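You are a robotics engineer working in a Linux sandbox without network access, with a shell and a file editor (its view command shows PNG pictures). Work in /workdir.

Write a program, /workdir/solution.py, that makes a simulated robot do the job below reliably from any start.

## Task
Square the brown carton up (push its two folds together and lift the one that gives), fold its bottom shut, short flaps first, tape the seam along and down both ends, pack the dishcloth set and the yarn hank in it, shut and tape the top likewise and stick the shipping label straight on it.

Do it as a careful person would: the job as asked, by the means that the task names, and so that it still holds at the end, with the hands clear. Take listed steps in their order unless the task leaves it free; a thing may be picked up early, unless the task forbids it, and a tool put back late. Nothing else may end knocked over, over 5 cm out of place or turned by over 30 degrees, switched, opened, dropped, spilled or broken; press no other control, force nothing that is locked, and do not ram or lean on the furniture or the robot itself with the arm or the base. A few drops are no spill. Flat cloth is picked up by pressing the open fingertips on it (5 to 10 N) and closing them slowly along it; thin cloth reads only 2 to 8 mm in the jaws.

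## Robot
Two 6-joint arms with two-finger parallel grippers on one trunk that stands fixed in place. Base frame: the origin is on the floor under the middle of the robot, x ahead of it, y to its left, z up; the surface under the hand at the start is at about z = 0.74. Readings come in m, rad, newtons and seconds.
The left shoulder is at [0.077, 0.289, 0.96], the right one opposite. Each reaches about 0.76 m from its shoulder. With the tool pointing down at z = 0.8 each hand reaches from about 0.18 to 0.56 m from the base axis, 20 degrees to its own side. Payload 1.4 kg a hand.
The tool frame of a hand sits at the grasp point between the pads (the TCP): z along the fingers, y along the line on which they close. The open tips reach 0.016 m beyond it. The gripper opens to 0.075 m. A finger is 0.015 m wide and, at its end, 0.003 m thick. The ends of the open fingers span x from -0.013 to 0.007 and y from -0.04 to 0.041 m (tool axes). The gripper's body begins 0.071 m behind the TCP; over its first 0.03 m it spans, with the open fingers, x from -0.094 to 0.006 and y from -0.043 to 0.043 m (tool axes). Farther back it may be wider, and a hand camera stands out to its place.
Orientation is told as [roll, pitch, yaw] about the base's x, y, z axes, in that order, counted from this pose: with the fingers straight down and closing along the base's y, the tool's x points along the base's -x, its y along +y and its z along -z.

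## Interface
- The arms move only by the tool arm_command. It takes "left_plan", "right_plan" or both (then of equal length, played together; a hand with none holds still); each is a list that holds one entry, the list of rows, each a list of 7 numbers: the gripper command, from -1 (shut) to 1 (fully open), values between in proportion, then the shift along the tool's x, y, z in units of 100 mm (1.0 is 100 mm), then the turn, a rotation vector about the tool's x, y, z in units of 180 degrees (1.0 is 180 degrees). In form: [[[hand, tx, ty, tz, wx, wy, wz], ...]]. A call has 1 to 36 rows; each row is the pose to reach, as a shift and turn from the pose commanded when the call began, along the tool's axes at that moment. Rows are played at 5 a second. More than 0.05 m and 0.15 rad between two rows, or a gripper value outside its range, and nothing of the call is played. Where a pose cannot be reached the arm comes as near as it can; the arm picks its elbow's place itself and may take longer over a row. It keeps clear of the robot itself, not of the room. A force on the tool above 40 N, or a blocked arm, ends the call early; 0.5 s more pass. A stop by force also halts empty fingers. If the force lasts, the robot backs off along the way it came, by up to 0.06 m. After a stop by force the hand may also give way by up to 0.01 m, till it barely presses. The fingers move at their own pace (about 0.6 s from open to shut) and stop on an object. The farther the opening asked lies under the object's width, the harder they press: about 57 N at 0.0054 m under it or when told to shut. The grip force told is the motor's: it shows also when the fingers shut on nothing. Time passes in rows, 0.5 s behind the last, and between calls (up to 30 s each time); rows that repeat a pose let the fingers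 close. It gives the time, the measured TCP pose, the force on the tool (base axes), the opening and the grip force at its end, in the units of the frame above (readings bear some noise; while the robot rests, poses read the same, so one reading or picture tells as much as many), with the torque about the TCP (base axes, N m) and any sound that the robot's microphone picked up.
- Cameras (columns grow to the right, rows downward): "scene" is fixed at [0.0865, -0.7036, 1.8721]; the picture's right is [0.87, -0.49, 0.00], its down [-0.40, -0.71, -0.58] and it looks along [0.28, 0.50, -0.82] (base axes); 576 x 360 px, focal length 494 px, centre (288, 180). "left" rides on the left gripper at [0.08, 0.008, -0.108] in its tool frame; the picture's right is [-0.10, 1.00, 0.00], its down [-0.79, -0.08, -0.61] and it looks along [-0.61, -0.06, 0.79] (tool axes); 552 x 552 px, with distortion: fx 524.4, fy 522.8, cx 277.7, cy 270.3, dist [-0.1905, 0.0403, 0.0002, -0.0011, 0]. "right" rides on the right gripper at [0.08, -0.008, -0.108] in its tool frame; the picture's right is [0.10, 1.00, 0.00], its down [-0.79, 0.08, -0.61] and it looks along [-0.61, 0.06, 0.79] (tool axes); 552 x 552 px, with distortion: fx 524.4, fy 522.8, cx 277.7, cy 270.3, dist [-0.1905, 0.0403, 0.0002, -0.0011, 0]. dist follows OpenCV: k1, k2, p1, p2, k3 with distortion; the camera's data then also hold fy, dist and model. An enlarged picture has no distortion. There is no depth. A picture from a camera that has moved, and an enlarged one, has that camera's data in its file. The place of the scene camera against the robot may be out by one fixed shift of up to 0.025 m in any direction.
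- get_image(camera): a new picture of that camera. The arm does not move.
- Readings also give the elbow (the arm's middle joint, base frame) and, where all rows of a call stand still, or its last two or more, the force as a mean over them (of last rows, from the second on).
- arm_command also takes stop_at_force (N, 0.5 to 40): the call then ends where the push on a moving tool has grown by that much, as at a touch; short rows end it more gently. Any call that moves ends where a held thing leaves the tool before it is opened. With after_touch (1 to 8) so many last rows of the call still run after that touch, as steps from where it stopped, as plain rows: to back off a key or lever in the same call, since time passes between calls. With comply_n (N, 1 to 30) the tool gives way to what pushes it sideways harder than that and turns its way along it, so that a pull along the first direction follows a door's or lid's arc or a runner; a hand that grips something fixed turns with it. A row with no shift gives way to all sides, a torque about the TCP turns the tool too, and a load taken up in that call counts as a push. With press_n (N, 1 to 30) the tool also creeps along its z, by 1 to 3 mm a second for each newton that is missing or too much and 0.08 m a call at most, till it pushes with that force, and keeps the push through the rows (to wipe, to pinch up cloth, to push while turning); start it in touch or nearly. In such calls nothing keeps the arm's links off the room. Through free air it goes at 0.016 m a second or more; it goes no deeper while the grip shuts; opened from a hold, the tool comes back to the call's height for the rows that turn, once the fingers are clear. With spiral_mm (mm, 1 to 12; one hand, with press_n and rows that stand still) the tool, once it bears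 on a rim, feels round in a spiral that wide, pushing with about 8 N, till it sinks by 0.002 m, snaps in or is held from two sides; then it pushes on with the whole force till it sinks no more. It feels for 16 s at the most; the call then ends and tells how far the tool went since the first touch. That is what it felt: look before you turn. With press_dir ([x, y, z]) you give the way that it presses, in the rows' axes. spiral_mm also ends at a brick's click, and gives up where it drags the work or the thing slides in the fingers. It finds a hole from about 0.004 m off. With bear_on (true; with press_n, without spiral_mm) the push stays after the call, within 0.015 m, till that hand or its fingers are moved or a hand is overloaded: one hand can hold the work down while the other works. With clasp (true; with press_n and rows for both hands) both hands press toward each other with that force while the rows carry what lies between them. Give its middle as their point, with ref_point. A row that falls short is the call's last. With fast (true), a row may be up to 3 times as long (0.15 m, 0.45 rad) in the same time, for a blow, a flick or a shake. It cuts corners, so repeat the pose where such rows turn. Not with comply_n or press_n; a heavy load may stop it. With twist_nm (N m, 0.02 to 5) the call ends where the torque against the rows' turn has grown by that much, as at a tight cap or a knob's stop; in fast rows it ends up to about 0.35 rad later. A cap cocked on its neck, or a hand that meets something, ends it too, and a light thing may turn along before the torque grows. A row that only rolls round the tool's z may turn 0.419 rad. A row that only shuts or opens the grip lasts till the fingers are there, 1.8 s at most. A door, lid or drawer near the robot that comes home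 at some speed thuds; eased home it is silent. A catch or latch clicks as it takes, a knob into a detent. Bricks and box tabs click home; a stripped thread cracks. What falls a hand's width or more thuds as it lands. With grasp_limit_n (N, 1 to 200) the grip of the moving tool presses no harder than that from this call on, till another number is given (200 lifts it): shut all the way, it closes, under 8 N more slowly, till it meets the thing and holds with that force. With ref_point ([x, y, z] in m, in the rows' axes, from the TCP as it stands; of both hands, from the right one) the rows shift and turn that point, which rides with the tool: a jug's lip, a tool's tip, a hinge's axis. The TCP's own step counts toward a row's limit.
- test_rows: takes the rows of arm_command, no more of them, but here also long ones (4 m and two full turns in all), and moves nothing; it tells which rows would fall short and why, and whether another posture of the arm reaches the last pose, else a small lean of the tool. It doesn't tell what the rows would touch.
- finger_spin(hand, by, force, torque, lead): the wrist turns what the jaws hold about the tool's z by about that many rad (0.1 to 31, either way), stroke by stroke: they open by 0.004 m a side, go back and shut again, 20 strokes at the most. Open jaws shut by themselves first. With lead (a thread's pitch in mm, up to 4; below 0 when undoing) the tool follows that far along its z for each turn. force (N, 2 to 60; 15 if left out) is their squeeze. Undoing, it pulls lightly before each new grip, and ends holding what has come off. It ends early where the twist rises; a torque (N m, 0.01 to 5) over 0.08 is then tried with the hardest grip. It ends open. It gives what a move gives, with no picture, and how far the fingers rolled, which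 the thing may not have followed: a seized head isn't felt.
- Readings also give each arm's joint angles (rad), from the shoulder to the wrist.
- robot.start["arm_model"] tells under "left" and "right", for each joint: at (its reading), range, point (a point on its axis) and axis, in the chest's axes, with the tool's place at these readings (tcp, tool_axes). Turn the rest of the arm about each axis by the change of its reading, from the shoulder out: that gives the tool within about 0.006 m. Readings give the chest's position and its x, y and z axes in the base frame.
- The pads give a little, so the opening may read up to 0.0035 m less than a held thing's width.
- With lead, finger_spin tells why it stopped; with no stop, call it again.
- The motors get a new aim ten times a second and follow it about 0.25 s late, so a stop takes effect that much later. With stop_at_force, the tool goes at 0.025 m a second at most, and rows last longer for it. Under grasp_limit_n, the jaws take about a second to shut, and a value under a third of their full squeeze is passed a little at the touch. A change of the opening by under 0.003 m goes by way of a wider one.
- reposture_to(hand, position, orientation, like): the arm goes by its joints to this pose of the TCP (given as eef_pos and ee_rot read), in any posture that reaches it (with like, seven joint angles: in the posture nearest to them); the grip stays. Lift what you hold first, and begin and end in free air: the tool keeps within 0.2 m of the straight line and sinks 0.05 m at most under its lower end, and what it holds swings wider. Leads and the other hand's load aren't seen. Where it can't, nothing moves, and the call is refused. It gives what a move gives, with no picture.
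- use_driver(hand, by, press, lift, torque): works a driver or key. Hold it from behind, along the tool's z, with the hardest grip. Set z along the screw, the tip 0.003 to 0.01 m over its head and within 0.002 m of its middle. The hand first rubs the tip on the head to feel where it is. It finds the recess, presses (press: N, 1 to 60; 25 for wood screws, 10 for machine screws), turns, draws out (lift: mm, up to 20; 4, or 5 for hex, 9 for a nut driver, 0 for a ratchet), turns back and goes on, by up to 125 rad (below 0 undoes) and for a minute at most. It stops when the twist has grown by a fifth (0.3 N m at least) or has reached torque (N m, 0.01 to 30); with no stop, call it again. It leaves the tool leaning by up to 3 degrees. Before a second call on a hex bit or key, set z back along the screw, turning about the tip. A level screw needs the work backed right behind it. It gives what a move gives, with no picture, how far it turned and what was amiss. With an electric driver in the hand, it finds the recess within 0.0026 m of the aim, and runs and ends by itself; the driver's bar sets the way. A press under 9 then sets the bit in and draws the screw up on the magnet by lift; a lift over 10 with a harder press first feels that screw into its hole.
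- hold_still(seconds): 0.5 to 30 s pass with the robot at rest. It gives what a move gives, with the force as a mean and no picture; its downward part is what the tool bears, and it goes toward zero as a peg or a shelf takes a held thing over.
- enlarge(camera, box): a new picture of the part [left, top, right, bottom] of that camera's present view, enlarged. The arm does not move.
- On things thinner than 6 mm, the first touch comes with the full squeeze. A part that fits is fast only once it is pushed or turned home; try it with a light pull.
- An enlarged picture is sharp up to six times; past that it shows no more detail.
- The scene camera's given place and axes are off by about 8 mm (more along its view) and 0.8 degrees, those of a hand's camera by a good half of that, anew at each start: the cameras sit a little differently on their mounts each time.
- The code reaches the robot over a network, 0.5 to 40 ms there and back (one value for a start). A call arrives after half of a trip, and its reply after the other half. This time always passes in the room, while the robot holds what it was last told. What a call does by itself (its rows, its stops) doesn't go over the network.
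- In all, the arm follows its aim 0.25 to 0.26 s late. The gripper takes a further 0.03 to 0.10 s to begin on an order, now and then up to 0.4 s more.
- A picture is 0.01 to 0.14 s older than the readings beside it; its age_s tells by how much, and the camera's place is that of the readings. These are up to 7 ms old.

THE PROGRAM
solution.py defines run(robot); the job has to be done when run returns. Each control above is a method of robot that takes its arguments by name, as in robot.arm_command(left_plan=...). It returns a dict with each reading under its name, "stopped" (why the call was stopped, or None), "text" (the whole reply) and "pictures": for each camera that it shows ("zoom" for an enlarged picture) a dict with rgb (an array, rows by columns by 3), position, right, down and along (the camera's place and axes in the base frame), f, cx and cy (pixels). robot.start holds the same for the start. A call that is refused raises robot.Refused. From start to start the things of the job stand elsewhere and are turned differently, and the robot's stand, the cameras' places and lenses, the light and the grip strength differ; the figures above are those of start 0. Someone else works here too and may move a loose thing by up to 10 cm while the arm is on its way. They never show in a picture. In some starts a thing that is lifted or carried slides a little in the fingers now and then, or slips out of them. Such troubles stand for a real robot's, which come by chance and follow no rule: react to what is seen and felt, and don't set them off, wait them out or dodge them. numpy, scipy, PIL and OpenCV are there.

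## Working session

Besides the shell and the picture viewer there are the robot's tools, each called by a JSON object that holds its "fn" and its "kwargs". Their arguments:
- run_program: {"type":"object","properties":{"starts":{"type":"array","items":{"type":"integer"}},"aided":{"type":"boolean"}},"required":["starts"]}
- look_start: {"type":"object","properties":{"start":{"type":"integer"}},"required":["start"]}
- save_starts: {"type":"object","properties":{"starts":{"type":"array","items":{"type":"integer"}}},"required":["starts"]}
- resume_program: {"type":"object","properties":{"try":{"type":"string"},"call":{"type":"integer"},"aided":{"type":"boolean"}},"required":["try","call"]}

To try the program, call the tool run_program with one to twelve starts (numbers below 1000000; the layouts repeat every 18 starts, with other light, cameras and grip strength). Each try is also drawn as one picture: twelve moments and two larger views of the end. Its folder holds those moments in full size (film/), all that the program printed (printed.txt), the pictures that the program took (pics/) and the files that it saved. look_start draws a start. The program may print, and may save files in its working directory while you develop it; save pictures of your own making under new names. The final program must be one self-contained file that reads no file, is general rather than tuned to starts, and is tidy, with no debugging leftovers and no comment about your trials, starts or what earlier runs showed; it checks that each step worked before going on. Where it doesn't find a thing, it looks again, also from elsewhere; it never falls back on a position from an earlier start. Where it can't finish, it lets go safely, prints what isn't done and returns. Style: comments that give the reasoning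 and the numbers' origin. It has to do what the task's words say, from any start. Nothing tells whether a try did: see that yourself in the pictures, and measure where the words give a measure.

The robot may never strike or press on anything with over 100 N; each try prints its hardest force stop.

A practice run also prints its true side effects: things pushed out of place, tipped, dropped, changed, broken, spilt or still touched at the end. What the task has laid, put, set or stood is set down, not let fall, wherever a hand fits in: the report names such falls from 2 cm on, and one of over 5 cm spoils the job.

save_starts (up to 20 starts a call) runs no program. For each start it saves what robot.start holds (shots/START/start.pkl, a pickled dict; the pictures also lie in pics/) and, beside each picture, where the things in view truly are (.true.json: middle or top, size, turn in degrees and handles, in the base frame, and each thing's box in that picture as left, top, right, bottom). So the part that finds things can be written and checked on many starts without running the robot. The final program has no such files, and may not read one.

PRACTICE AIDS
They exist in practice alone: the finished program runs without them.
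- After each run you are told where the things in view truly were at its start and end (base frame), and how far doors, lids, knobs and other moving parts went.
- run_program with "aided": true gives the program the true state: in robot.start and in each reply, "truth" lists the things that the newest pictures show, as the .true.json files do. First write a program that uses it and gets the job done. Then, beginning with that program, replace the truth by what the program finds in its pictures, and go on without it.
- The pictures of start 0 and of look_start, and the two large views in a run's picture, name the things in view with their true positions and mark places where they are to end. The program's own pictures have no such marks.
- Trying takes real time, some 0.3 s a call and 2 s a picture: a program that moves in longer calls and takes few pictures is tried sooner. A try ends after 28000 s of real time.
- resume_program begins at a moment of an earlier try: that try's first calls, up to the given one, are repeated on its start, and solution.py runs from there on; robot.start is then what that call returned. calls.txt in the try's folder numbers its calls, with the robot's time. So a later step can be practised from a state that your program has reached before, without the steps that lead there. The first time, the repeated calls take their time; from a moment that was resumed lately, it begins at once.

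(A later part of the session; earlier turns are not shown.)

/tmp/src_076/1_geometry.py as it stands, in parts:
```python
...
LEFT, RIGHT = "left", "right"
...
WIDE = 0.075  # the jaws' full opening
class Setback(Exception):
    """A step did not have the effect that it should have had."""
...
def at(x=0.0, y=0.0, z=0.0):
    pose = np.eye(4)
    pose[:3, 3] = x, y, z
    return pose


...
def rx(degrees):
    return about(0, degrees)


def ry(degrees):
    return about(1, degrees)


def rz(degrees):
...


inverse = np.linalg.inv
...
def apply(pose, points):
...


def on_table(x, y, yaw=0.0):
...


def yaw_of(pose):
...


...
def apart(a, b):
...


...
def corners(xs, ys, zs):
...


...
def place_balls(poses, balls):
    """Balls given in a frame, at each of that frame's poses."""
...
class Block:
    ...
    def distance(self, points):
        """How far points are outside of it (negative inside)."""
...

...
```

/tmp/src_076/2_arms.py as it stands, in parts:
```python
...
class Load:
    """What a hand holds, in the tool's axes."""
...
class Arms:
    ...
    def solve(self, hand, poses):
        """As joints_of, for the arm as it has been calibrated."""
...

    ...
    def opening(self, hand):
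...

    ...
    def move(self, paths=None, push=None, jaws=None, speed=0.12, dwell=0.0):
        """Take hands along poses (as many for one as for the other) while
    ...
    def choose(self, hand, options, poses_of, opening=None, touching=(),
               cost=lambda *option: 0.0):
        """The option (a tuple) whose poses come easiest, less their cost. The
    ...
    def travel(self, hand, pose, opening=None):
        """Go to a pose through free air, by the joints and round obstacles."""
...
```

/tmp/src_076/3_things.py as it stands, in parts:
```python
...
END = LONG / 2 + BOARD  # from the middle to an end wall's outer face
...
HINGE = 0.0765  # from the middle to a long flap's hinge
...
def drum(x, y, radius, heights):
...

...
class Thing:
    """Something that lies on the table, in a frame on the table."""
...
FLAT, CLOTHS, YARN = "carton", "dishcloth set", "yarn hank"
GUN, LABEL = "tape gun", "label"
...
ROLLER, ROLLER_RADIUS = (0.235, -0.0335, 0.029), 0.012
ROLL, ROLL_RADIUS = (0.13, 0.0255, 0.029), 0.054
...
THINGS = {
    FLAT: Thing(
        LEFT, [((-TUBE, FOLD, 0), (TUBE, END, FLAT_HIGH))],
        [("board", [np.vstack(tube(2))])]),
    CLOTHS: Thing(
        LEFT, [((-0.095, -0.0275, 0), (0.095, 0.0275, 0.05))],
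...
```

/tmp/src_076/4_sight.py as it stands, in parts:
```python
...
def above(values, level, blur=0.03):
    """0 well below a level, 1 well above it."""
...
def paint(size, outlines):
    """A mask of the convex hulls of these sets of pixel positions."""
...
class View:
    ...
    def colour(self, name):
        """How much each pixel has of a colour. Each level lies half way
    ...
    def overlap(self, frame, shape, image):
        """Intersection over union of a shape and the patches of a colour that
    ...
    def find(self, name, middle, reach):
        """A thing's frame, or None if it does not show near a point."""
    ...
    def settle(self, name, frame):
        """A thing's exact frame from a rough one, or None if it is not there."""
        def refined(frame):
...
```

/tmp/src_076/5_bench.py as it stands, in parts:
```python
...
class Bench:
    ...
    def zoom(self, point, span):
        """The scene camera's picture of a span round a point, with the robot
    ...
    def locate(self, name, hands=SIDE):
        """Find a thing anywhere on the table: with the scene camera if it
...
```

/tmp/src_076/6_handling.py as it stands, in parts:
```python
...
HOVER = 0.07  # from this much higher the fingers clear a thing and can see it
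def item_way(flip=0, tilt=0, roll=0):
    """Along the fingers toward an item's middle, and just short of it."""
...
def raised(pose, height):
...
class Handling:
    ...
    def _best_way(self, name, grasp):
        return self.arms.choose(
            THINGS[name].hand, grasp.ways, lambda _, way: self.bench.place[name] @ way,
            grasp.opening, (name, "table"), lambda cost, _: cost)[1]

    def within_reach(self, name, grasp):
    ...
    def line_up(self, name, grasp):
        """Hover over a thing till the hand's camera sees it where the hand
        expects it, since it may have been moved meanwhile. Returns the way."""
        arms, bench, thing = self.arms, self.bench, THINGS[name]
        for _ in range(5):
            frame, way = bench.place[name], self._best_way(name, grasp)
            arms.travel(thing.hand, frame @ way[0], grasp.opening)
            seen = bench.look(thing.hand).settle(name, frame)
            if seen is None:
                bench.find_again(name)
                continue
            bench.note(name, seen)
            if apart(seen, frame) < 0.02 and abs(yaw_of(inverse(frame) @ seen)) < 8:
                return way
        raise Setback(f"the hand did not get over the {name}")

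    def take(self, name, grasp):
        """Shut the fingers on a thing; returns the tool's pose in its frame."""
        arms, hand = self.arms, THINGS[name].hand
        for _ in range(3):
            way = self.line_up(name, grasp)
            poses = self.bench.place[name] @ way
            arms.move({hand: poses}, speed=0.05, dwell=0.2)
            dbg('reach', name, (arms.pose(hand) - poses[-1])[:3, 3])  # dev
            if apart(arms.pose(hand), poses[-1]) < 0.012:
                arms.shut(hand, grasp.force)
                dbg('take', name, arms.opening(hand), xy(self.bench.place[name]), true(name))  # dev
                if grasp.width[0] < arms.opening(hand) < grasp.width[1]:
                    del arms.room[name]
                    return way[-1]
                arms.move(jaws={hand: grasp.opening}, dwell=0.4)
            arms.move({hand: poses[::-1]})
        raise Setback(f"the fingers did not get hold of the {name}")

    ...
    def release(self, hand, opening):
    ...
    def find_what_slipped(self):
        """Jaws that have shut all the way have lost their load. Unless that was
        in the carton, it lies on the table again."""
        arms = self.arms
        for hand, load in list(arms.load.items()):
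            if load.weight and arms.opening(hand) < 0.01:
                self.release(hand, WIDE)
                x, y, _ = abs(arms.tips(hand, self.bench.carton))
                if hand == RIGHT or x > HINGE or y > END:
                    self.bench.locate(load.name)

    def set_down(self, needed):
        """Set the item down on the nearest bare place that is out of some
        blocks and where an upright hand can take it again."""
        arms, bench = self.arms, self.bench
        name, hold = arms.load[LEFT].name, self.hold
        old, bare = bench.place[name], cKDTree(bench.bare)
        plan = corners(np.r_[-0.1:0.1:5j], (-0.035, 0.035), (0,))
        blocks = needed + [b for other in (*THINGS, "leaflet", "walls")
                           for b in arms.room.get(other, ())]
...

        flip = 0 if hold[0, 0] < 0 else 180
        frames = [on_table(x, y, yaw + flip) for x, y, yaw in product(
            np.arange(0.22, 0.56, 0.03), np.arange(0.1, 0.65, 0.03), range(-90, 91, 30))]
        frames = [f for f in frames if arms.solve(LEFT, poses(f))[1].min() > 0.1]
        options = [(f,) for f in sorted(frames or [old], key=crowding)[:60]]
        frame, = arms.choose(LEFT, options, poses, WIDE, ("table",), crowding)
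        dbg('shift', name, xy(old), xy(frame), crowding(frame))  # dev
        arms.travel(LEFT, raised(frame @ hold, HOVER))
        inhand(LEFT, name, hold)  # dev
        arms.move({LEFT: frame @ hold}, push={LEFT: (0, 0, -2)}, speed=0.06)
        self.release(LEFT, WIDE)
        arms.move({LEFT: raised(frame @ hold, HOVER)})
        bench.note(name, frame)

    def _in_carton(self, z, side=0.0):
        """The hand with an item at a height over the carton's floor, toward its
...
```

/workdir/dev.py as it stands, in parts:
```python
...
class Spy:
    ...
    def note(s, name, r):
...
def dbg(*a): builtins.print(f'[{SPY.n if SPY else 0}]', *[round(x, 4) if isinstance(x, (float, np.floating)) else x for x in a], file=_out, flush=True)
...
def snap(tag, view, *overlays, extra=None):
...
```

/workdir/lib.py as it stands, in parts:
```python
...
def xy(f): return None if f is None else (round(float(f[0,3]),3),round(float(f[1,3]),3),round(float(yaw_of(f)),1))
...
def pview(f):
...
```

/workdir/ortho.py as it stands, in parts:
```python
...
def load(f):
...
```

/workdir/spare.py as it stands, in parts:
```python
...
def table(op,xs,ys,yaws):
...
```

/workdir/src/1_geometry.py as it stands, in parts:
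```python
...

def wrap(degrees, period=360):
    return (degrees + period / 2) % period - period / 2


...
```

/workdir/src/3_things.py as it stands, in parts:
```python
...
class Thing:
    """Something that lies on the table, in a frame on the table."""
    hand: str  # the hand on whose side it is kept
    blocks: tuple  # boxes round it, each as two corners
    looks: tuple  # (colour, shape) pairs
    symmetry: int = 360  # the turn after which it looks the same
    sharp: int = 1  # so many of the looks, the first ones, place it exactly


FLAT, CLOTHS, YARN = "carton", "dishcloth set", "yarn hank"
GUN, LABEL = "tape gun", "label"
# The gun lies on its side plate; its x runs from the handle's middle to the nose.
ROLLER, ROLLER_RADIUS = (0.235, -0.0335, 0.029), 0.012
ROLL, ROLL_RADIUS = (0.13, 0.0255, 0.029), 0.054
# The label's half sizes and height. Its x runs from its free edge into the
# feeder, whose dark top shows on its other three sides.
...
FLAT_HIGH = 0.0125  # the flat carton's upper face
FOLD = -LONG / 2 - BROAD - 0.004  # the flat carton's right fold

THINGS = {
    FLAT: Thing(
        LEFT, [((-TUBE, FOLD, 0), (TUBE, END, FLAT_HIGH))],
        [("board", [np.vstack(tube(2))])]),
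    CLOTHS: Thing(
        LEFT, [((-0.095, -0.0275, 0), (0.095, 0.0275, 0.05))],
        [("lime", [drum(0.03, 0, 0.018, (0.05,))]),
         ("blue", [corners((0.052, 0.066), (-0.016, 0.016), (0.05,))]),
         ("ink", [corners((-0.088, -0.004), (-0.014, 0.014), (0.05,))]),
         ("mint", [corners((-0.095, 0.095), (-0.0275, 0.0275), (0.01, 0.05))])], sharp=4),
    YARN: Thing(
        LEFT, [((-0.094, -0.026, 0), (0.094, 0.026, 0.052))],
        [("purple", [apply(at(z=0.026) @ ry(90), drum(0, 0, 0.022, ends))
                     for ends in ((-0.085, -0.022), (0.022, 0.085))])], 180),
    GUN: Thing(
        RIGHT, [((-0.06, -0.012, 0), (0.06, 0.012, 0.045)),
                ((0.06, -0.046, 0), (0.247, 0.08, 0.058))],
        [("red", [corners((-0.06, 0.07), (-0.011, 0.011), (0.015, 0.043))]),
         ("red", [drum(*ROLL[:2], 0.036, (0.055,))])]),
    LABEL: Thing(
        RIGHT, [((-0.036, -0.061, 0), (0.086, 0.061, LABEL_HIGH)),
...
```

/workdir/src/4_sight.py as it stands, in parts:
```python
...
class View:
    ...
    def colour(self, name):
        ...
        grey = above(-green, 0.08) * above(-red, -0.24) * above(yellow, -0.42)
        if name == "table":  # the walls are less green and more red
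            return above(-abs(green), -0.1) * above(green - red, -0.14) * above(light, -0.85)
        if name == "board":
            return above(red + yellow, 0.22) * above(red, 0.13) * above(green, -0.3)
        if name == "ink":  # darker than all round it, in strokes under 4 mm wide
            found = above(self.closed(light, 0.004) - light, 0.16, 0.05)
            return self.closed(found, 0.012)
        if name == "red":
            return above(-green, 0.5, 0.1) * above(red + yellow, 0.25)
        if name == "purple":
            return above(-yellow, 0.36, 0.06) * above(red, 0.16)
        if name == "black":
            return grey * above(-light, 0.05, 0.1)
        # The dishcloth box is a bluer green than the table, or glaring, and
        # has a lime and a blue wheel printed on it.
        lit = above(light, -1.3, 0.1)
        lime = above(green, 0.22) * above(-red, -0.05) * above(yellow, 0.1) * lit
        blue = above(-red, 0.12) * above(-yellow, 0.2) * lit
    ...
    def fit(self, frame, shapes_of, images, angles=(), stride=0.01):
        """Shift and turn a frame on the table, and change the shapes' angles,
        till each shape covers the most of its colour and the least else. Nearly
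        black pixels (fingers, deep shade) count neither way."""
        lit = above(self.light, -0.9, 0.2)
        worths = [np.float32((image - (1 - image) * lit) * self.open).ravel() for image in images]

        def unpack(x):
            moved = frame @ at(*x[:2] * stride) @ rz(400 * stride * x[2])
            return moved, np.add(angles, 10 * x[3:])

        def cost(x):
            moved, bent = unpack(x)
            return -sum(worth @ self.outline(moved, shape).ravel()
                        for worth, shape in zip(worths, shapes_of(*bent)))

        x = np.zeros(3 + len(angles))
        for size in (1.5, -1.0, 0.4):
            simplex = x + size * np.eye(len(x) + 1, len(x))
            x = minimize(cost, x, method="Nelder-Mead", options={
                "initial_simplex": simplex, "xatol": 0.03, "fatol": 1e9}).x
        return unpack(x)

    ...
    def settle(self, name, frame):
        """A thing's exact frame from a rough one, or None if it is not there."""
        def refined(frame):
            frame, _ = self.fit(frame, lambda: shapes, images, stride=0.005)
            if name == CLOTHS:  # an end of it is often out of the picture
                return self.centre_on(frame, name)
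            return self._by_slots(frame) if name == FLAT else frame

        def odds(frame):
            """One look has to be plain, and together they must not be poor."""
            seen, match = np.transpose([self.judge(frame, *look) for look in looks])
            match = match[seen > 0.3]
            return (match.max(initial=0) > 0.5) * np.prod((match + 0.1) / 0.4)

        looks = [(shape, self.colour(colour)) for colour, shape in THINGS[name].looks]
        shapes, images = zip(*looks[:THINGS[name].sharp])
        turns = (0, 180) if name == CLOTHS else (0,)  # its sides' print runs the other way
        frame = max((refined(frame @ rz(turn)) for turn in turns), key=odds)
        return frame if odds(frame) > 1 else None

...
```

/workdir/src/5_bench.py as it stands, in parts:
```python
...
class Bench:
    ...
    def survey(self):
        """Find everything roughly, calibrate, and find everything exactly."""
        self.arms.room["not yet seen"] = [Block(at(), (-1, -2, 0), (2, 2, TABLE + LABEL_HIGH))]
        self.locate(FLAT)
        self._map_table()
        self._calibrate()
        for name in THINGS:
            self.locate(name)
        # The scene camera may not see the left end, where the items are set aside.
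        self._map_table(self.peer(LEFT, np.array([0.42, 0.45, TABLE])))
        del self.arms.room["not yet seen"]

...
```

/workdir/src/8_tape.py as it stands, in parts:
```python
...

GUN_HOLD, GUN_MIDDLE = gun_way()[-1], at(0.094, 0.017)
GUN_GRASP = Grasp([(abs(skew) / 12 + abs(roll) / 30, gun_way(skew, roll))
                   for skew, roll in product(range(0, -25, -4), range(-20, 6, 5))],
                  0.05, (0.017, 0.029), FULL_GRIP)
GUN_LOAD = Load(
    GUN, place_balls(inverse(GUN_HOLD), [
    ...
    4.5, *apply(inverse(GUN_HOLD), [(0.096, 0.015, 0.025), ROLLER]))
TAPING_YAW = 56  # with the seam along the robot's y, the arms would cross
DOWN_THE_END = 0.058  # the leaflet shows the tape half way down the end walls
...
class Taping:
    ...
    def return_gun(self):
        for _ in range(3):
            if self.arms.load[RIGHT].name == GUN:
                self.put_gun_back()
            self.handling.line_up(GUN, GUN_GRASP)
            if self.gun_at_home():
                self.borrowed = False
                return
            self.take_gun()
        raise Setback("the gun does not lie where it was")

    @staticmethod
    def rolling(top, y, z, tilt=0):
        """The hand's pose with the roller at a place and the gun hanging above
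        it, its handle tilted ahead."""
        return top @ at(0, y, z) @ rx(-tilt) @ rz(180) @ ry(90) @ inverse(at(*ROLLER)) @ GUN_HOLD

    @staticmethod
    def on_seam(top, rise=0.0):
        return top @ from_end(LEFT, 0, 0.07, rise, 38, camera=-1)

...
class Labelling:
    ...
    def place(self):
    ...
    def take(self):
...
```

View /workdir/v/a.png

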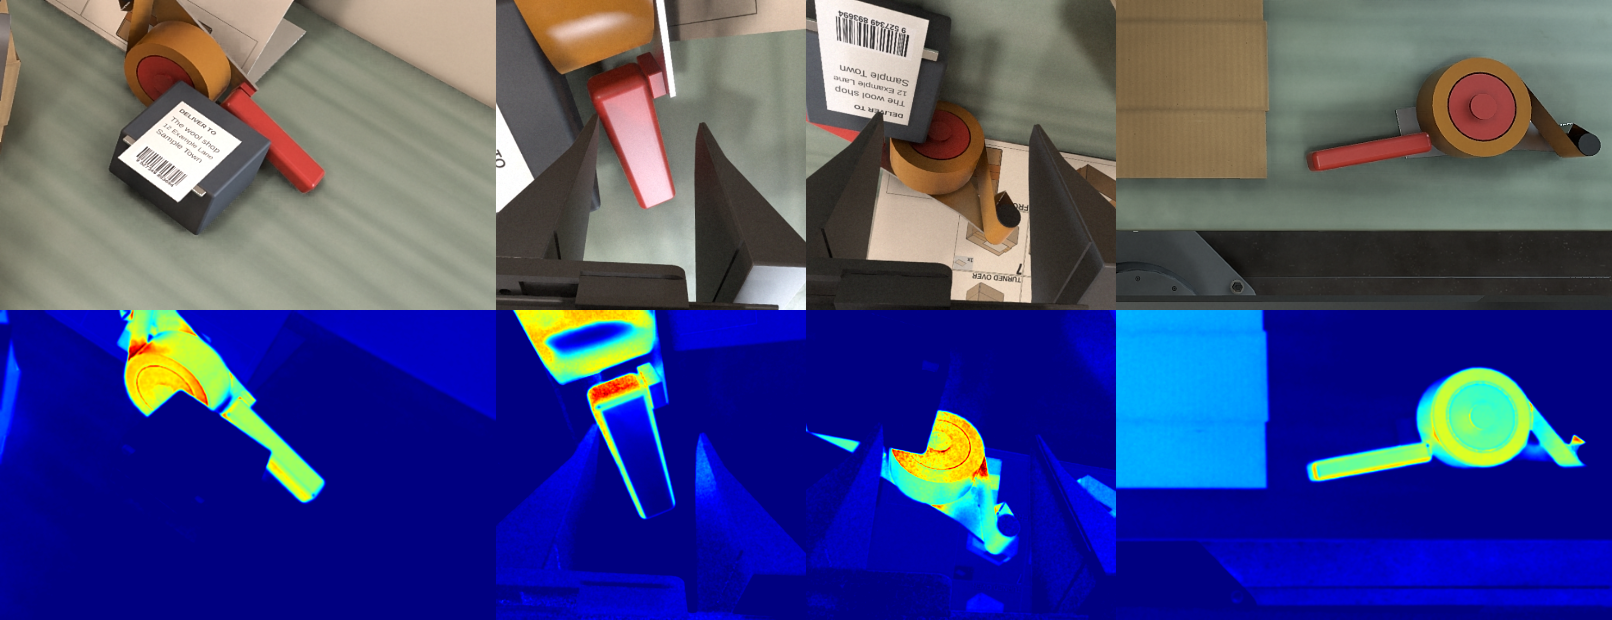

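```bash
cd /workdir; cat > /tmp/e.py <<'E'
import sys; sys.path.insert(0,'/workdir'); from ed import *
sub(3,'''place it exactly
''','''place it exactly
    rests: tuple = (at(),)  # the ways in which it may lie
''')
sub(3,'''GUN, LABEL = "tape gun", "label"
''','''GUN, FALLEN_GUN, LABEL = "tape gun", "fallen gun", "label"
''')
sub(3,'''# The label's half sizes''','''HANDLE = corners((-0.06, 0.07), (-0.011, 0.011), (0.015, 0.043))
GUN_SHAPE = [HANDLE, drum(*ROLL[:2], ROLL_RADIUS, (0.005, 0.053)),  # and the tape's free end
             np.vstack([drum(*end, 0.003, (0.005, 0.053)) for end in ((0.175, 0.05), ROLLER[:2])])]
GUN_BLOCKS = ((-0.06, -0.012, 0), (0.06, 0.012, 0.045)), ((0.06, -0.046, 0), (0.247, 0.08, 0.058))
# The label's half sizes''')
sub(3,'''# the flat carton's right fold

''','''# the flat carton's right fold


def gun_resting(roll):
    """The gun turned about its handle, and lying on the table with that and its
    roll (nose up by 20 degrees at -90) or its roller (by 7 degrees at 90)."""
    sine = np.sin(np.radians(roll))
    pose = ry(min(20 * sine, -7 * sine)) @ rx(roll) @ at(z=-0.029)
    points = np.vstack([*GUN_SHAPE, drum(*ROLLER[:2], ROLLER_RADIUS, (0, 0.058))])
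    return at(z=-apply(pose, points)[:, 2].min()) @ pose


def roll_of(frame):
    """By which quarter turn about its x a thing's frame lies, from -180 to 90."""
    return wrap(90 * round(np.arctan2(frame[2, 1], frame[2, 2]) * 2 / np.pi))


''')
sub(3,'''        RIGHT, [((-0.06, -0.012, 0), (0.06, 0.012, 0.045)),
                ((0.06, -0.046, 0), (0.247, 0.08, 0.058))],
        [("red", [corners((-0.06, 0.07), (-0.011, 0.011), (0.015, 0.043))]),
         ("red", [drum(*ROLL[:2], 0.036, (0.055,))])]),
''','''        RIGHT, GUN_BLOCKS, [("red", [HANDLE]), ("red", [drum(*ROLL[:2], 0.036, (0.055,))])]),
    FALLEN_GUN: Thing(
        RIGHT, GUN_BLOCKS, [("red", [HANDLE]), ("orange", GUN_SHAPE)], sharp=2,
        rests=tuple(map(gun_resting, (0, 90, -90, 180)))),
''')
sub(3,'''(0.01, 0.05))])], sharp=4),''','''(0.01, 0.05))])],
        sharp=4, rests=(at(), rz(180))),  # on its sides, the print runs the other way''')
sub(4,'''        if name == "red":
            return above(-green, 0.5, 0.1) * above(red + yellow, 0.25)
''','''        if name == "red":  # each patch is filled out, since its middle may gleam
            found = np.uint8((green < -0.5) & (red + yellow > 0.25))
            return np.float32(paint(self.size, cv2.findContours(
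                found, cv2.RETR_EXTERNAL, cv2.CHAIN_APPROX_SIMPLE)[0]))
        if name == "orange":
            return np.maximum(above(red + yellow, 0.8, 0.1), self.colour("red"))
''')
sub(4,'''        turns = (0, 180) if name == CLOTHS else (0,)  # its sides' print runs the other way
        frame = max((refined(frame @ rz(turn)) for turn in turns), key=odds)
''','''        plan = on_table(*frame[:2, 3], yaw_of(frame))
        frame = max((refined(plan @ rest) for rest in THINGS[name].rests),
                    key=lambda frame: sum(self.overlap(frame, *look) for look in looks))
''')
sub(4,'''            moved = frame @ at(*x[:2] * stride) @ rz(400 * stride * x[2])
            return moved, np.add(angles, 10 * x[3:])
''','''            moved = plan @ at(*x[:2] * stride) @ rz(400 * stride * x[2])
            return moved @ inverse(plan) @ frame, np.add(angles, 10 * x[3:])
''')
sub(4,'''        lit = above(self.light, -0.9, 0.2)
''','''        lit, plan = above(self.light, -0.9, 0.2), plan_of(frame)
''')
sub(4,'''        plan = on_table(*frame[:2, 3], yaw_of(frame))
        frame = max((refined(plan @ rest)''','''        frame = max((refined(plan_of(frame) @ rest)''')
sub(1,'''def wrap(degrees''','''def plan_of(pose):
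    """The frame on the table under a pose."""
    return on_table(*pose[:2, 3], yaw_of(pose))


def wrap(degrees''')
sub(5,'''        for name in THINGS:
''','''        for name in (FLAT, CLOTHS, YARN, GUN, LABEL):
''')
E
python3 /tmp/e.py; grep -n '\.fit(' src/*.py | cut -c1-140; cat > /tmp/t2.py <<'E'
import sys; sys.path.insert(0,'/workdir')
from lib import *
from multiprocessing import Pool
def one(f):
    v=pview(f); name,rough=v.d['extra']; old=v.d['frames'][0] if v.d['frames'] else None
    new=v.settle(name,rough)
    if (old is None)!=(new is None) or (old is not None and (apart(old,new)>0.004 or abs(yaw_of(inverse(old)@new))>3)): return f[5:],xy(old),xy(new)
fs=[f for f in sorted(glob.glob('runs/07[3456]*/dbg_*find_%s.pkl'%sys.argv[1])) if '075_start70' not in f]
with Pool(2) as p: R=[r for r in p.map(one,fs) if r]
print(len(fs),len(R))
for r in R[:14]: print(*r)
E
python3 /tmp/t2.py dish; python3 /tmp/t2.py tape; cat > /tmp/t5.py <<'E'
import sys; sys.path.insert(0,'/workdir')
from lib import *
from multiprocessing import Pool
def one(f):
    v=pview(f); name,rough=v.d['extra']; old=v.d['frames'][0] if v.d['frames'] else None
    new=v.find(FALLEN_GUN,rough[:3,3],0.14) if v.size[0]<400 else v.settle(FALLEN_GUN,rough)
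    if new is None or old is None or roll_of(new) or apart(old,new)>0.01 or abs(yaw_of(inverse(old)@new))>6: return f[5:24],v.size[0],xy(old),xy(new),new is not None and roll_of(new)
fs=[f for f in sorted(glob.glob('runs/07[56]*/dbg_*find_tape.pkl')) if '075_start70' not in f or f<'runs/075_start70/dbg_394']
with Pool(2) as p: R=[r for r in p.map(one,fs) if r]
print(len(fs),len(R))
for r in R[:30]: print(*r)
E
python3 /tmp/t5.py
```

```text
src/4_sight.py:207:            frame, _ = self.fit(frame, lambda: shapes, images, stride=0.005)
src/5_bench.py:214:                frame, bent = view.fit(self.carton @ at(x, y), lambda *a: [shape_of(*a)],
src/8_tape.py:261:        seen, droop = view.fit(frame, sheet, [white], (7,))
src/8_tape.py:310:        seen, _ = view.fit(self.place, lambda: [[LABEL_SHEET]], [white])
202 3
075_start65/dbg_330_find_dish.pkl (0.381, 0.438, 170.9) (0.431, 0.43, -11.5)
075_start65/dbg_332_find_dish.pkl (0.34, 0.448, 170.0) (0.433, 0.43, -10.8)
075_start72/dbg_096_find_dish.pkl (0.398, 0.176, 81.1) (0.398, 0.172, 81.1)
305 8
073_start45/dbg_096_find_tape.pkl None (0.407, -0.229, -89.2)
074_start65/dbg_099_find_tape.pkl (0.397, -0.27, -102.4) (0.394, -0.275, -104.2)
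075_start65/dbg_099_find_tape.pkl (0.395, -0.268, -102.7) (0.393, -0.274, -103.2)
075_start68/dbg_097_find_tape.pkl (0.217, -0.259, -78.0) (0.218, -0.265, -78.0)
075_start72/dbg_486_find_tape.pkl (0.381, -0.409, -81.5) (0.38, -0.405, -81.5)
076_start65/dbg_098_find_tape.pkl (0.397, -0.263, -105.4) (0.396, -0.263, -101.7)
076_start65/dbg_099_find_tape.pkl (0.395, -0.272, -102.7) (0.392, -0.275, -104.2)
076_start83/dbg_273_find_tape.pkl (0.397, -0.272, -100.2) (0.396, -0.277, -100.4)
169 14
075_start65/dbg_098 360 (0.396, -0.264, -103.3) (0.394, -0.274, -101.8) 0.0
075_start69/dbg_098 360 (0.415, -0.282, -62.9) (0.415, -0.281, -63.4) -180.0
075_start69/dbg_099 360 (0.415, -0.281, -64.1) (0.415, -0.28, -63.3) -180.0
075_start70/dbg_376 360 (0.633, -0.372, 68.8) (0.661, -0.375, 85.7) -90.0
075_start70/dbg_377 360 (0.633, -0.375, 68.5) (0.66, -0.375, 84.9) -90.0
075_start70/dbg_388 552 None (0.666, -0.375, 90.2) -90.0
075_start70/dbg_390 552 None (0.697, -0.363, 103.1) -90.0
075_start70/dbg_392 360 (0.634, -0.374, 67.8) (0.66, -0.376, 84.7) -90.0
075_start70/dbg_393 360 (0.633, -0.375, 67.7) (0.66, -0.376, 85.1) -90.0
076_start65/dbg_098 360 (0.397, -0.263, -105.4) (0.395, -0.274, -102.3) 0.0
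076_start74/dbg_101 360 (0.237, -0.335, -85.7) (0.237, -0.335, -85.4) -180.0
076_start74/dbg_102 360 (0.237, -0.333, -85.2) (0.237, -0.333, -84.5) -180.0
076_start79/dbg_283 552 (0.415, -0.264, -94.7) (0.414, -0.274, -94.8) 0.0
076_start82/dbg_099 360 (0.31, -0.393, -81.0) (0.309, -0.393, -80.9) -180.0
```

```bash
cd /workdir; cat > /tmp/e.py <<'E'
import sys; sys.path.insert(0,'/workdir'); from ed import *
sub(6,'''        return self.arms.choose(
            THINGS[name].hand, grasp.ways, lambda _, way: self.bench.place[name] @ way,
            grasp.opening, (name, "table"), lambda cost, _: cost)[1]
''','''        plan = plan_of(self.bench.place[name])
        return self.arms.choose(THINGS[name].hand, grasp.ways, lambda _, way: plan @ way,
                                grasp.opening, (name, "table"), lambda cost, _: cost)[1]
''')
sub(6,'''            frame, way = bench.place[name], self''','''            frame, way = plan_of(bench.place[name]), self''')
sub(6,'''            poses = self.bench.place[name] @ way
''','''            poses = plan_of(self.bench.place[name]) @ way
''')
sub(6,'''                if hand == RIGHT or x > HINGE or y > END:
''','''                if load.name in (GUN, FALLEN_GUN):
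                    self.bench.locate(FALLEN_GUN)
                elif x > HINGE or y > END:
''')
s=open('/workdir/src/6_handling.py').read()
a=s.index('    def set_down(self'); b=s.index("        arms.travel(LEFT, raised(frame @ hold, HOVER))")
s=s[:a]+'''    def free_place(self, name, frames, poses, needed=()):
        """The nearest of some frames where a held thing finds bare table, clear
        of all else and of some blocks, and where the hand takes its poses."""
        arms, hand, old = self.arms, THINGS[name].hand, plan_of(self.bench.place[name])
        plan = np.vstack([
            corners(np.linspace(low[0] - 0.006, high[0] + 0.006, 5),
                    (low[1] - 0.008, high[1] + 0.008), (0,)) for low, high in THINGS[name].blocks])
        blocks = [*needed, *(block for other in (*THINGS, "leaflet", "walls")
                             for block in arms.room.get(other, ()))]
        bare = cKDTree(self.bench.bare)

        def crowding(frame):
            points = apply(frame, plan)
            air = min(block.distance(points + (0, 0, 0.025)).min() for block in blocks)
            off_table = max(bare.query(points)[0].max() - 0.008, 0)
            return 40 * (max(0.03 - air, 0) + off_table) + apart(frame, old)

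        frames = [f for f in frames if arms.solve(hand, poses(f))[1].min() > 0.1]
        options = [(f,) for f in sorted(frames or [old], key=crowding)[:60]]
        return arms.choose(hand, options, poses, WIDE, ("table",), crowding)[0]

    def set_down(self, needed):
        """Set the item down out of some blocks, where an upright hand can take
        it again."""
        def poses(frame):
            return [raised(frame @ h, z) for h in (hold, item_way(flip)[-1])
                    for z in (0, HOVER)]

        arms, name, hold = self.arms, self.arms.load[LEFT].name, self.hold
        flip = 0 if hold[0, 0] < 0 else 180
        frames = [on_table(x, y, yaw + flip) for x, y, yaw in product(
            np.arange(0.22, 0.56, 0.03), np.arange(0.1, 0.65, 0.03), range(-90, 91, 30))]
        frame = self.free_place(name, frames, poses, needed)
        dbg('shift', name, xy(self.bench.place[name]), xy(frame))  # dev
'''+s[b:].replace("        bench.note(name, frame)\n\n    def _in_carton","        self.bench.note(name, frame)\n\n    def _in_carton")
open('/workdir/src/6_handling.py','w').write(s)
s=open('/workdir/src/8_tape.py').read()
a=s.index('GUN_LOAD = Load('); b=s.index('TAPING_YAW')
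s=s[:a]+'GUN_LOAD = gun_load(GUN, GUN_HOLD)\n'+s[b:]
s=s.replace('''GUN_HOLD, GUN_MIDDLE =''','''def gun_load(name, hold):
    balls = [(-0.048, 0, 0.029, 0.017), (-0.015, 0, 0.029, 0.017), (*ROLL, ROLL_RADIUS),
             (0.2, -0.02, 0.029, 0.03), (*ROLLER[:2], 0.012, 0.014), (*ROLLER[:2], 0.046, 0.014)]
    return Load(name, place_balls(inverse(hold), balls), 4.5,
                *apply(inverse(hold), [(0.096, 0.015, 0.025), ROLLER]))


GUN_HOLD, GUN_MIDDLE =''').replace('(0.017, 0.029)','(0.017, 0.031)')
s=s.replace('''    @staticmethod
    def rolling(''','''    def right_gun(self):
        """A gun that has fallen may stand on its edge or lie upside down. It is
        taken from above and turned toward its plate till it lies on that."""
        arms, bench = self.arms, self.bench
        for _ in range(5):
            if arms.load[RIGHT].name == FALLEN_GUN:
                self._lay_over(roll_of(bench.place[FALLEN_GUN]))
            self.handling.line_up(FALLEN_GUN, GUN_GRASP)
            if not roll_of(bench.place[FALLEN_GUN]):
                del arms.room[FALLEN_GUN]
                bench.note(GUN, plan_of(bench.place.pop(FALLEN_GUN)))
                return
            self.handling.take(FALLEN_GUN, GUN_GRASP)
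            rest = gun_resting(roll_of(bench.place[FALLEN_GUN]))
            arms.load[RIGHT] = gun_load(FALLEN_GUN, inverse(rest) @ GUN_HOLD)
            arms.move({RIGHT: raised(arms.aim[RIGHT], HOVER)}, speed=0.06)
        raise Setback("the gun does not lie on its plate")

    def _lay_over(self, roll):
        """Set the gun down turned past the angle at which it tips, some 25
        degrees either side of standing on its edge."""
        turned = {-180: -108, -90: -30, 90: 30, 0: 0}[roll]
        hold = gun_resting(turned) @ inverse(gun_resting(roll)) @ GUN_HOLD

        def poses(frame):
            return [raised(frame @ h, z) for h in (hold, GUN_HOLD) for z in (0, HOVER)]

        arms, frames = self.arms, [on_table(*place) for place in product(
            np.arange(0.24, 0.62, 0.03), np.arange(-0.65, -0.1, 0.03), range(-100, 121, 20))]
        frame = self.handling.free_place(FALLEN_GUN, frames, poses)
        dbg('lay over', roll, xy(frame), arms.opening(RIGHT))  # dev
        arms.travel(RIGHT, raised(frame @ hold, HOVER))
        arms.move({RIGHT: frame @ hold}, {RIGHT: (0, 0, -2)}, speed=0.05)
        snap('over', self.bench.zoom(frame[:3, 3], 0.5), (frame @ gun_resting(turned), GUN_SHAPE))  # dev
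        self.handling.release(RIGHT, WIDE)
        self.bench.note(FALLEN_GUN, frame @ gun_resting(turned))
        arms.move({RIGHT: raised(frame @ hold @ at(z=-0.06), 0.03)}, speed=0.06)
        self.bench.locate(FALLEN_GUN)

    @staticmethod
    def rolling(''')
open('/workdir/src/8_tape.py','w').write(s)
sub(9,'''        if self.arms.load[RIGHT].name == GUN:
''','''        if FALLEN_GUN in self.bench.place:
            self.taping.right_gun()
        if self.arms.load[RIGHT].name == GUN:
''')
E
python3 /tmp/e.py; sed -n '/^def run/,$p' dev.py | cut -c1-200; cat build.py | head -30; python3 build.py 7 runs/075_start70/ck5
```

```text
def run(robot):
    global SPY, JOB
    if STATE:
        n, first, blob = pickle.loads(zlib.decompress(base64.b64decode(STATE))); SPY = Spy(robot, n)
        job = _U(io.BytesIO(blob)).load(); job.arms.reply = robot.start; first = FIRST or first
        for o, k, v in ((job.taping, 'home', at()), (job.taping, 'borrowed', False)): o.__dict__.setdefault(k, v)
    else: SPY = Spy(robot, 0); first = 0; job = Job(SPY)
    JOB = job
    try:
        for i, (what, step) in enumerate(job.steps()):
            if i < first: continue
            if i > first:
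                SPY.hold_still(seconds=.5); f = io.BytesIO(); sc = job.bench.scene; keep = sc.__dict__; rp = job.arms.reply
                sc.__dict__ = {k: v for k, v in keep.items() if k != 'args' and np.size(v) < 99}; job.arms.reply = None; _P(f).dump(job); sc.__dict__ = keep; job.arms.reply = rp
                open(f'ck{i}', 'wb').write(base64.b64encode(zlib.compress(pickle.dumps((SPY.n, i, f.getvalue())))))
            dbg('== STEP', i, what, 't', SPY.t, 'cpu %.0f' % time.process_time())
            if i > LAST: break
            job.attempt(step)
            if i == 0: find_gauge(job)
        dbg('== DONE t', SPY.t, true())
    except Exception as e: dbg('== FAILED', repr(e), true(), '' if isinstance(e, Setback) else traceback.format_exc()[-900:])
    finally: pickle.dump(SPY.log, open('log.pkl', 'wb'))
"""build.py final | build.py [last step] [checkpoint file]; lines ending in '# dev' are dropped from the final build"""
import sys,glob,os
src=''.join(open(f).read() for f in sorted(glob.glob('src/[0-9]_*.py')))
if sys.argv[1:]==['final']:
    src=''.join(l for l in src.splitlines(True) if not l.rstrip().endswith('# dev')).rstrip()+'\n'
else:
    last=int(sys.argv[1]) if len(sys.argv)>1 else 99
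    src+=f"DEV0={src.count(chr(10))+1};LAST={last};FIRST={os.environ.get('FIRST',0)};WATCH={os.environ.get('W','').split()};STATE={open(sys.argv[2]).read() if len(sys.argv)>2 else None!r}\n"+open('dev.py').read()+(open(os.environ['X']).read() if 'X' in os.environ else '')
compile(src,'solution.py','exec');open('solution.py','w').write(src)
# static check: undefined globals and unknown attributes
import dis,builtins,types,ast,os,numpy,cv2
def walk(c):
    yield c
    for k in c.co_consts:
        if isinstance(k,types.CodeType): yield from walk(k)
top=compile(src,'solution.py','exec');ins=[(c,i) for c in walk(top) for i in dis.get_instructions(c)]
G={i.argval for c,i in ins if i.opname in('STORE_NAME','STORE_GLOBAL')}|set(dir(builtins))|{'__annotations__'}
from scipy.spatial.transform import Rotation
from scipy.spatial import cKDTree
A=G|{i.argval for c,i in ins if i.opname=='STORE_ATTR'}|{n.target.id for n in ast.walk(ast.parse(src)) if isinstance(n,ast.AnnAssign)}
for o in (numpy,numpy.ndarray,numpy.linalg,numpy.random,numpy.random.Generator,cv2,dict,list,set,str,Rotation,cKDTree): A|=set(dir(o))
A|=set('arm_command reposture_to get_image enlarge hold_still test_rows Refused x fun detectAndCompute pt knnMatch queryIdx trainIdx dump'.split())
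N=src.count('\n',0,src.find('DEV0=')) if 'DEV0=' in src else 1e9
for c,i in ins:
    if c.co_firstlineno<N and i.positions.lineno and i.positions.lineno<N and (i.opname in('LOAD_GLOBAL','LOAD_NAME') and i.argval not in G or i.opname in('LOAD_ATTR','LOAD_METHOD') and i.argval not in A): print('UNKNOWN',i.argval,c.co_name,i.positions.lineno)
UNKNOWN lastindex _play 496
UNKNOWN cost calibration 1076
```

{"fn": "resume_program", "kwargs": {"try": "075_start70", "call": 339}}

```text
start 70: the program ran to its end; ended at 1101 s after 172 calls; force stops 0; side effects: none; picture: runs/077_start70/film.png
truly, at the start (base frame, m): brown carton middle [0.321, 0.074, 0.742], turned -84.0 degrees; dishcloth set middle [0.284, 0.302, 0.765], turned 119.0 degrees; brown carton inside top [0.277, 0.069, 0.818], turned -84.0 degrees; yarn hank middle [0.512, 0.186, 0.766], turned 114.0 degrees; shipping label middle [0.522, -0.316, 0.815], turned -94.0 degrees; brown carton back bottom flap middle [0.248, -0.085, 0.751], turned to 0.0 degrees (shut 90.0, open 0.0); brown carton back wall middle [0.337, -0.076, 0.751], turned to 178.0 degrees (shut 90.0, open 0.0); brown carton front bottom flap middle [0.233, 0.064, 0.742], turned to 0.0 degrees (shut 90.0, open 0.0); brown carton left bottom flap middle [0.233, 0.1, 0.748], turned to 0.0 degrees (shut 90.0, open 0.0); brown carton back top flap middle [0.425, -0.066, 0.751], turned to 0.0 degrees (shut 90.0, open 0.0); brown carton left wall middle [0.317, 0.108, 0.748], turned to 2.0 degrees (shut 90.0, open 0.0); brown carton left top flap middle [0.402, 0.117, 0.748], turned to 0.0 degrees (shut 90.0, open 0.0); brown carton front top flap middle [0.409, 0.083, 0.742], turned to 0.0 degrees (shut 90.0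, open 0.0); pattern card middle [0.738, 0.36, 0.88], turned -90.0 degrees; label feeder middle [0.548, -0.318, 0.777], turned -94.0 degrees
truly, at the end (base frame, m): brown carton middle [0.286, -0.022, 0.866], turned -90.0 degrees; dishcloth set middle [0.345, 0.433, 0.765], turned -180.0 degrees; brown carton inside top [0.362, -0.022, 0.911], turned -90.0 degrees; yarn hank middle [0.368, 0.522, 0.766], turned 6.0 degrees; shipping label middle [0.522, -0.316, 0.815], turned -94.0 degrees; brown carton right bottom flap middle [0.362, -0.096, 0.913], turned to 89.9 degrees (shut 90.0, open 0.0); brown carton left bottom flap middle [0.363, 0.052, 0.913], turned to 89.9 degrees (shut 90.0, open 0.0); brown carton left wall middle [0.363, 0.09, 0.866], turned to 89.9 degrees (shut 90.0, open 0.0); brown carton right wall middle [0.362, -0.134, 0.866], turned to 89.9 degrees (shut 90.0, open 0.0); brown carton back bottom flap middle [0.401, -0.022, 0.917], turned to 90.2 degrees (shut 90.0, open 0.0); brown carton front bottom flap middle [0.324, -0.022, 0.917], turned to 90.2 degrees (shut 90.0, open 0.0); brown carton left top flap middle [0.363, 0.089, 0.782], turned to 1.0 degrees (shut 90.0, open 0.0); brown carton right top flap middle [0.362, -0.134, 0.782], turned to -0.0 degrees (shut 90.0, open 0.0); brown carton back wall middle [0.439, -0.022, 0.866], turned to 90.1 degrees (shut 90.0, open 0.0); brown carton back top flap middle [0.44, -0.022, 0.778], turned to -0.8 degrees (shut 90.0, open 0.0); brown carton front top flap middle [0.287, -0.022, 0.778], turned to 1.4 degrees (shut 90.0, open 0.0)
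truly, parts that move: brown carton back bottom flap turns from 90 (shut) to 0 (open) degrees: 0 at the start, 0 to 90.3 on the way, 90.2 at the end; brown carton back wall turns from 90 (shut) to 0 (open) degrees: 178 at the start, 45 to 178 on the way, 90.1 at the end; brown carton front bottom flap turns from 90 (shut) to 0 (open) degrees: 0 at the start, -0.6 to 90.3 on the way, 90.2 at the end; brown carton left bottom flap turns from 90 (shut) to 0 (open) degrees: 0 at the start, 0 to 117 on the way, 89.9 at the end; brown carton back top flap turns from 90 (shut) to 0 (open) degrees: 0 at the start, -4.4 to 12.4 on the way, -0.8 at the end; brown carton left wall turns from 90 (shut) to 0 (open) degrees: 2 at the start, 2 to 135 on the way, 89.9 at the end; brown carton left top flap turns from 90 (shut) to 0 (open) degrees: 0 at the start, 0 to 3.3 on the way, 1 at the end; brown carton front top flap turns from 90 (shut) to 0 (open) degrees: 0 at the start, -1 to 5.5 on the way, 1.4 at the end
Setback: the robot is in its own way
Setback: the robot is in its own way
Setback: the robot is in its own way
```

```bash
cd /workdir; grep -vE '\] (roll|hold|confirm)|_run:42.>_run' runs/077_start70/out.txt | sed 's/ T wall.*//' | cut -c1-230 | head -40; grep spots runs/075_start70/out.txt; grep edge runs/075_start70/out.txt
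```

```text
[339] == STEP 5 taping the bottom t 720.5 cpu 1
[341] carton (0.396, 0.055, -2.4) noted [] iou 0.973
[341]  choose carry:1776 l [25.0, 0.0, -1.0] spare 0.63 gap 0.031 beam 0.3s
[341]  choose carry:1776 r [25.0, 60.0, 1.0] spare 0.17 gap 0.014 leaflet 0.3s
[341] WARN route attempt:2326>tape:2460>bring:2436>carry:1781>travel:578 left carton -0.0007 ends -0.0007 33 0.9929
[347] clamp 0.2513 [0.002 0.12  0.14 ] [ 0.007 -0.131  0.127]
[352] carton (0.364, -0.027, 54.1) noted [] iou 0.975
[357]  choose _best_way:1416 r [0.0, (0.038, 0.0, -0.0)] spare 0.29 gap 0.028 tape gun 0.1s
[360] find tape gun hand (0.312, -0.348, -80.0) None
[361] reach tape gun [-0.003 -0.002  0.   ]
[362] take tape gun 0.0216 (0.312, -0.348, -80.0) None
[363] inhand tape gun 0.0216
[366] seam -0.005 0.006 0.2712
[369] !! attempt:2326>tape:2464>lay:2098>roll:2087>_run:420 heard rip, rip
[370] !! attempt:2326>tape:2464>lay:2100>roll:2087>_run:420 heard rip, rip
[374] !! attempt:2326>tape:2464>lay:2104>roll:2087>_run:420 heard rip, rip, rip, rip
[375] !! attempt:2326>tape:2464>lay:2104>roll:2087>_run:431>_run:420 heard rip
[376] !! attempt:2326>tape:2464>lay:2105>roll:2087>_run:420 right hand out of reac row 5 (row 5: the arm would meet the robot's body; short by 0.009 m and 0.017 rad)
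[376] !! attempt:2326>tape:2464>lay:2105>roll:2087>_run:420 heard rip
[377] !! attempt:2326>tape:2464>lay:2105>roll:2087>_run:431>_run:420 right hand out of reac row 1 (row 1: the arm would meet the robot's body; short by 0.016 m and 0.052 rad)
[378] !! attempt:2326>tape:2464>lay:2105>roll:2087>_run:431>_run:431>_run:420 right hand out of reac row 1 (row 1: the arm would meet the robot's body; short by 0.018 m and 0.052 rad)
[379] !! :2326>tape:2464>lay:2105>roll:2087>_run:431>_run:431>_run:431>_run:420 right hand out of reac row 1 (row 1: the arm would meet the robot's body; short by 0.018 m and 0.052 rad)
[380] !! e:2464>lay:2105>roll:2087>_run:431>_run:431>_run:431>_run:431>_run:420 right hand out of reac row 1 (row 1: the arm would meet the robot's body; short by 0.018 m and 0.07 rad)
[381] !! y:2105>roll:2087>_run:431>_run:431>_run:431>_run:431>_run:431>_run:420 right hand out of reac row 1 (row 1: the arm would meet the robot's body; short by 0.009 m and 0.087 rad)
[382] !! ll:2087>_run:431>_run:431>_run:431>_run:431>_run:431>_run:431>_run:420 right hand out of reac row 1 (row 1: the arm would meet the robot's body; short by 0.012 m and 0.105 rad)
[382] SETBACK tape:2464>lay:2105>roll:2087 the robot is in its own way
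[386]  choose put_gun_back:1971 r [0.0, 0.0] spare 0.27 gap 0.048 robot 0.1s
[387] WARN route attempt:2325>let_go:2340>put_gun_back:1973>travel:578 right carton -0.0324 ends -0.0305 33 1.349
[388] !! attempt:2325>let_go:2340>put_gun_back:1973>travel:579>_run:420 heard snap
[389] inhand tape gun 0.0216
[394] carton (0.362, -0.028, 52.0) noted [] iou 0.951
[399]  choose _best_way:1416 r [0.0, (0.038, 0.0, -0.0)] spare 0.27 gap 0.028 tape gun 0.1s
[401] find tape gun hand (0.31, -0.354, -81.9) None
[402] reach tape gun [-0.003 -0.001 -0.001]
[403] take tape gun 0.0216 (0.31, -0.354, -81.9) None
[404] inhand tape gun 0.0216
[407] seam 0 0.002 0.0119
[410] !! attempt:2326>tape:2464>lay:2098>roll:2087>_run:420 heard rip, rip
[411] !! attempt:2326>tape:2464>lay:2100>roll:2087>_run:420 heard rip, rip, rip
[415] !! attempt:2326>tape:2464>lay:2104>roll:2087>_run:420 heard rip, rip, rip
[201] spots (0.36, -0.02, -1.5) (0.395, 0.05, 3.7) (0.34, 0.055, 0.0)
[7] edge 0.22 leaflet (0.505, 0.016, 5.7) walls -0.67 0.64
[100] edge 0.22 leaflet (0.504, 0.015, 5.7) walls -0.67 0.64
[201] edge 0.2 leaflet (0.49, 0.003, 0.0) walls -0.67 0.62
```

```bash
cd /workdir; for d in runs/07[0-6]*; do n=${d##*start}; echo "$((n%18)) $n $(grep ' edge ' $d/out.txt | awk '{printf "%s", $5}' | tr -d '(') s$(grep spots $d/out.txt | awk '{print $3$4}')"; done | grep , | sort -n | awk '{if($1!=p)printf "\n%s:",$1; p=$1; printf " [%s %s %s]",$2,$3,$4}'; cat > /tmp/t4.py <<'E'
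import sys; sys.path.insert(0,'/workdir')
from lib import *
v=pview(sorted(glob.glob('runs/075_start70/dbg_*table.pkl'))[0])
g=lambda a:cv2.cvtColor(np.uint8(np.clip(a,0,255)),cv2.COLOR_GRAY2BGR)
cv2.imwrite('v/a.png',np.vstack([np.hstack([v.bgr,g(v.colour('table')*255)]),np.hstack([g(128+500*(v.yellow-v.red)),g(128+500*v.red)])]))
E
rm -f v/a.png; python3 /tmp/t4.py
```

```text
 [36 0.77,0.747, s(0.42,-0.02,] [54 0.76,0.74, s(0.42,-0.02,] [54 0.76,0.746, s(0.42,-0.02,] [72 0.73,0.755, s(0.42,-0.02,]
1: [37 0.75,0.732, s(0.42,-0.02,] [55 0.773,0.729, s(0.42,-0.02,] [55 0.775,0.731, s(0.42,-0.02,] [73 0.749,0.731, s(0.42,-0.02,]
2: [38 0.586,0.567, s(0.42,-0.05,] [56 0.613,0.6, s(0.42,-0.02,] [74 0.593,0.6, s(0.42,-0.02,]
3: [39 0.6,0.595, s(0.41,-0.03,] [39 0.6,0.6, s(0.42,-0.02,] [57 0.64,0.6, s(0.42,-0.02,] [75 0.61,0.6, s(0.42,-0.02,]
4: [40 0.79,0.77, s(0.43,0.01,] [58 0.74,0.76, s(0.43,0.01,] [76 0.77,0.76, s(0.43,0.01,]
5: [41 0.71,0.72, s(0.42,-0.01,] [59 0.723,0.714, s(0.42,-0.02,] [77 0.72,0.72, s(0.42,-0.02,]
6: [42 0.675,0.655, s(0.42,-0.02,] [60 0.661,0.656, s(0.42,-0.02,] [78 0.63,0.655, s(0.42,-0.02,]
7: [43 0.724,0.73, s(0.42,-0.02,] [61 0.72,0.72, s(0.42,-0.02,] [79 0.77,0.73, s(0.42,-0.02,]
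8: [44 0.66,0.64, s(0.42,-0.02,] [62 0.65,0.63, s(0.42,-0.02,] [80 0.65,0.63, s(0.42,-0.02,]
9: [45 0.69,0.71, s(0.42,-0.01,] [63 0.707,0.697, s(0.42,-0.01,] [81 0.674,0.697, s(0.42,-0.0,]
10: [46 0.75,0.71, s(0.42,-0.02,] [64 0.724,0.71, s(0.42,-0.02,] [82 0.725,0.71, s(0.42,-0.02,]
11: [47 0.7,0.69, s(0.42,-0.01,] [65 0.73,0.69, s(0.42,-0.01,] [65 0.73,0.69, s(0.42,-0.01,] [65 0.73,0.69, s(0.42,-0.01,] [83 0.694,0.69, s(0.42,-0.01,]
12: [48 0.715,0.702, s(0.42,-0.01,] [66 0.688,0.702, s(0.42,-0.01,] [84 0.746,0.702, s(0.42,-0.01,]
13: [49 0.762,0.771, s(0.44,-0.02,] [67 0.771,0.766, s(0.44,-0.02,] [67 0.771,0.767, s(0.44,-0.02,] [85 0.796,0.769, s(0.45,-0.02,]
14: [50 0.597,0.593, s(0.41,-0.02,] [68 0.62,0.595, s(0.42,-0.02,]
15: [51 0.81,0.78, s(0.42,-0.02,] [69 0.77,0.78, s(0.42,-0.02,]
16: [52 0.681,0.664, s(0.42,-0.02,] [70 0.505,0.504,0.49, s(0.36,-0.02,]
17: [53 0.77,0.72, s(0.42,0.04,] [71 0.72,0.72, s(0.42,0.04,]
```

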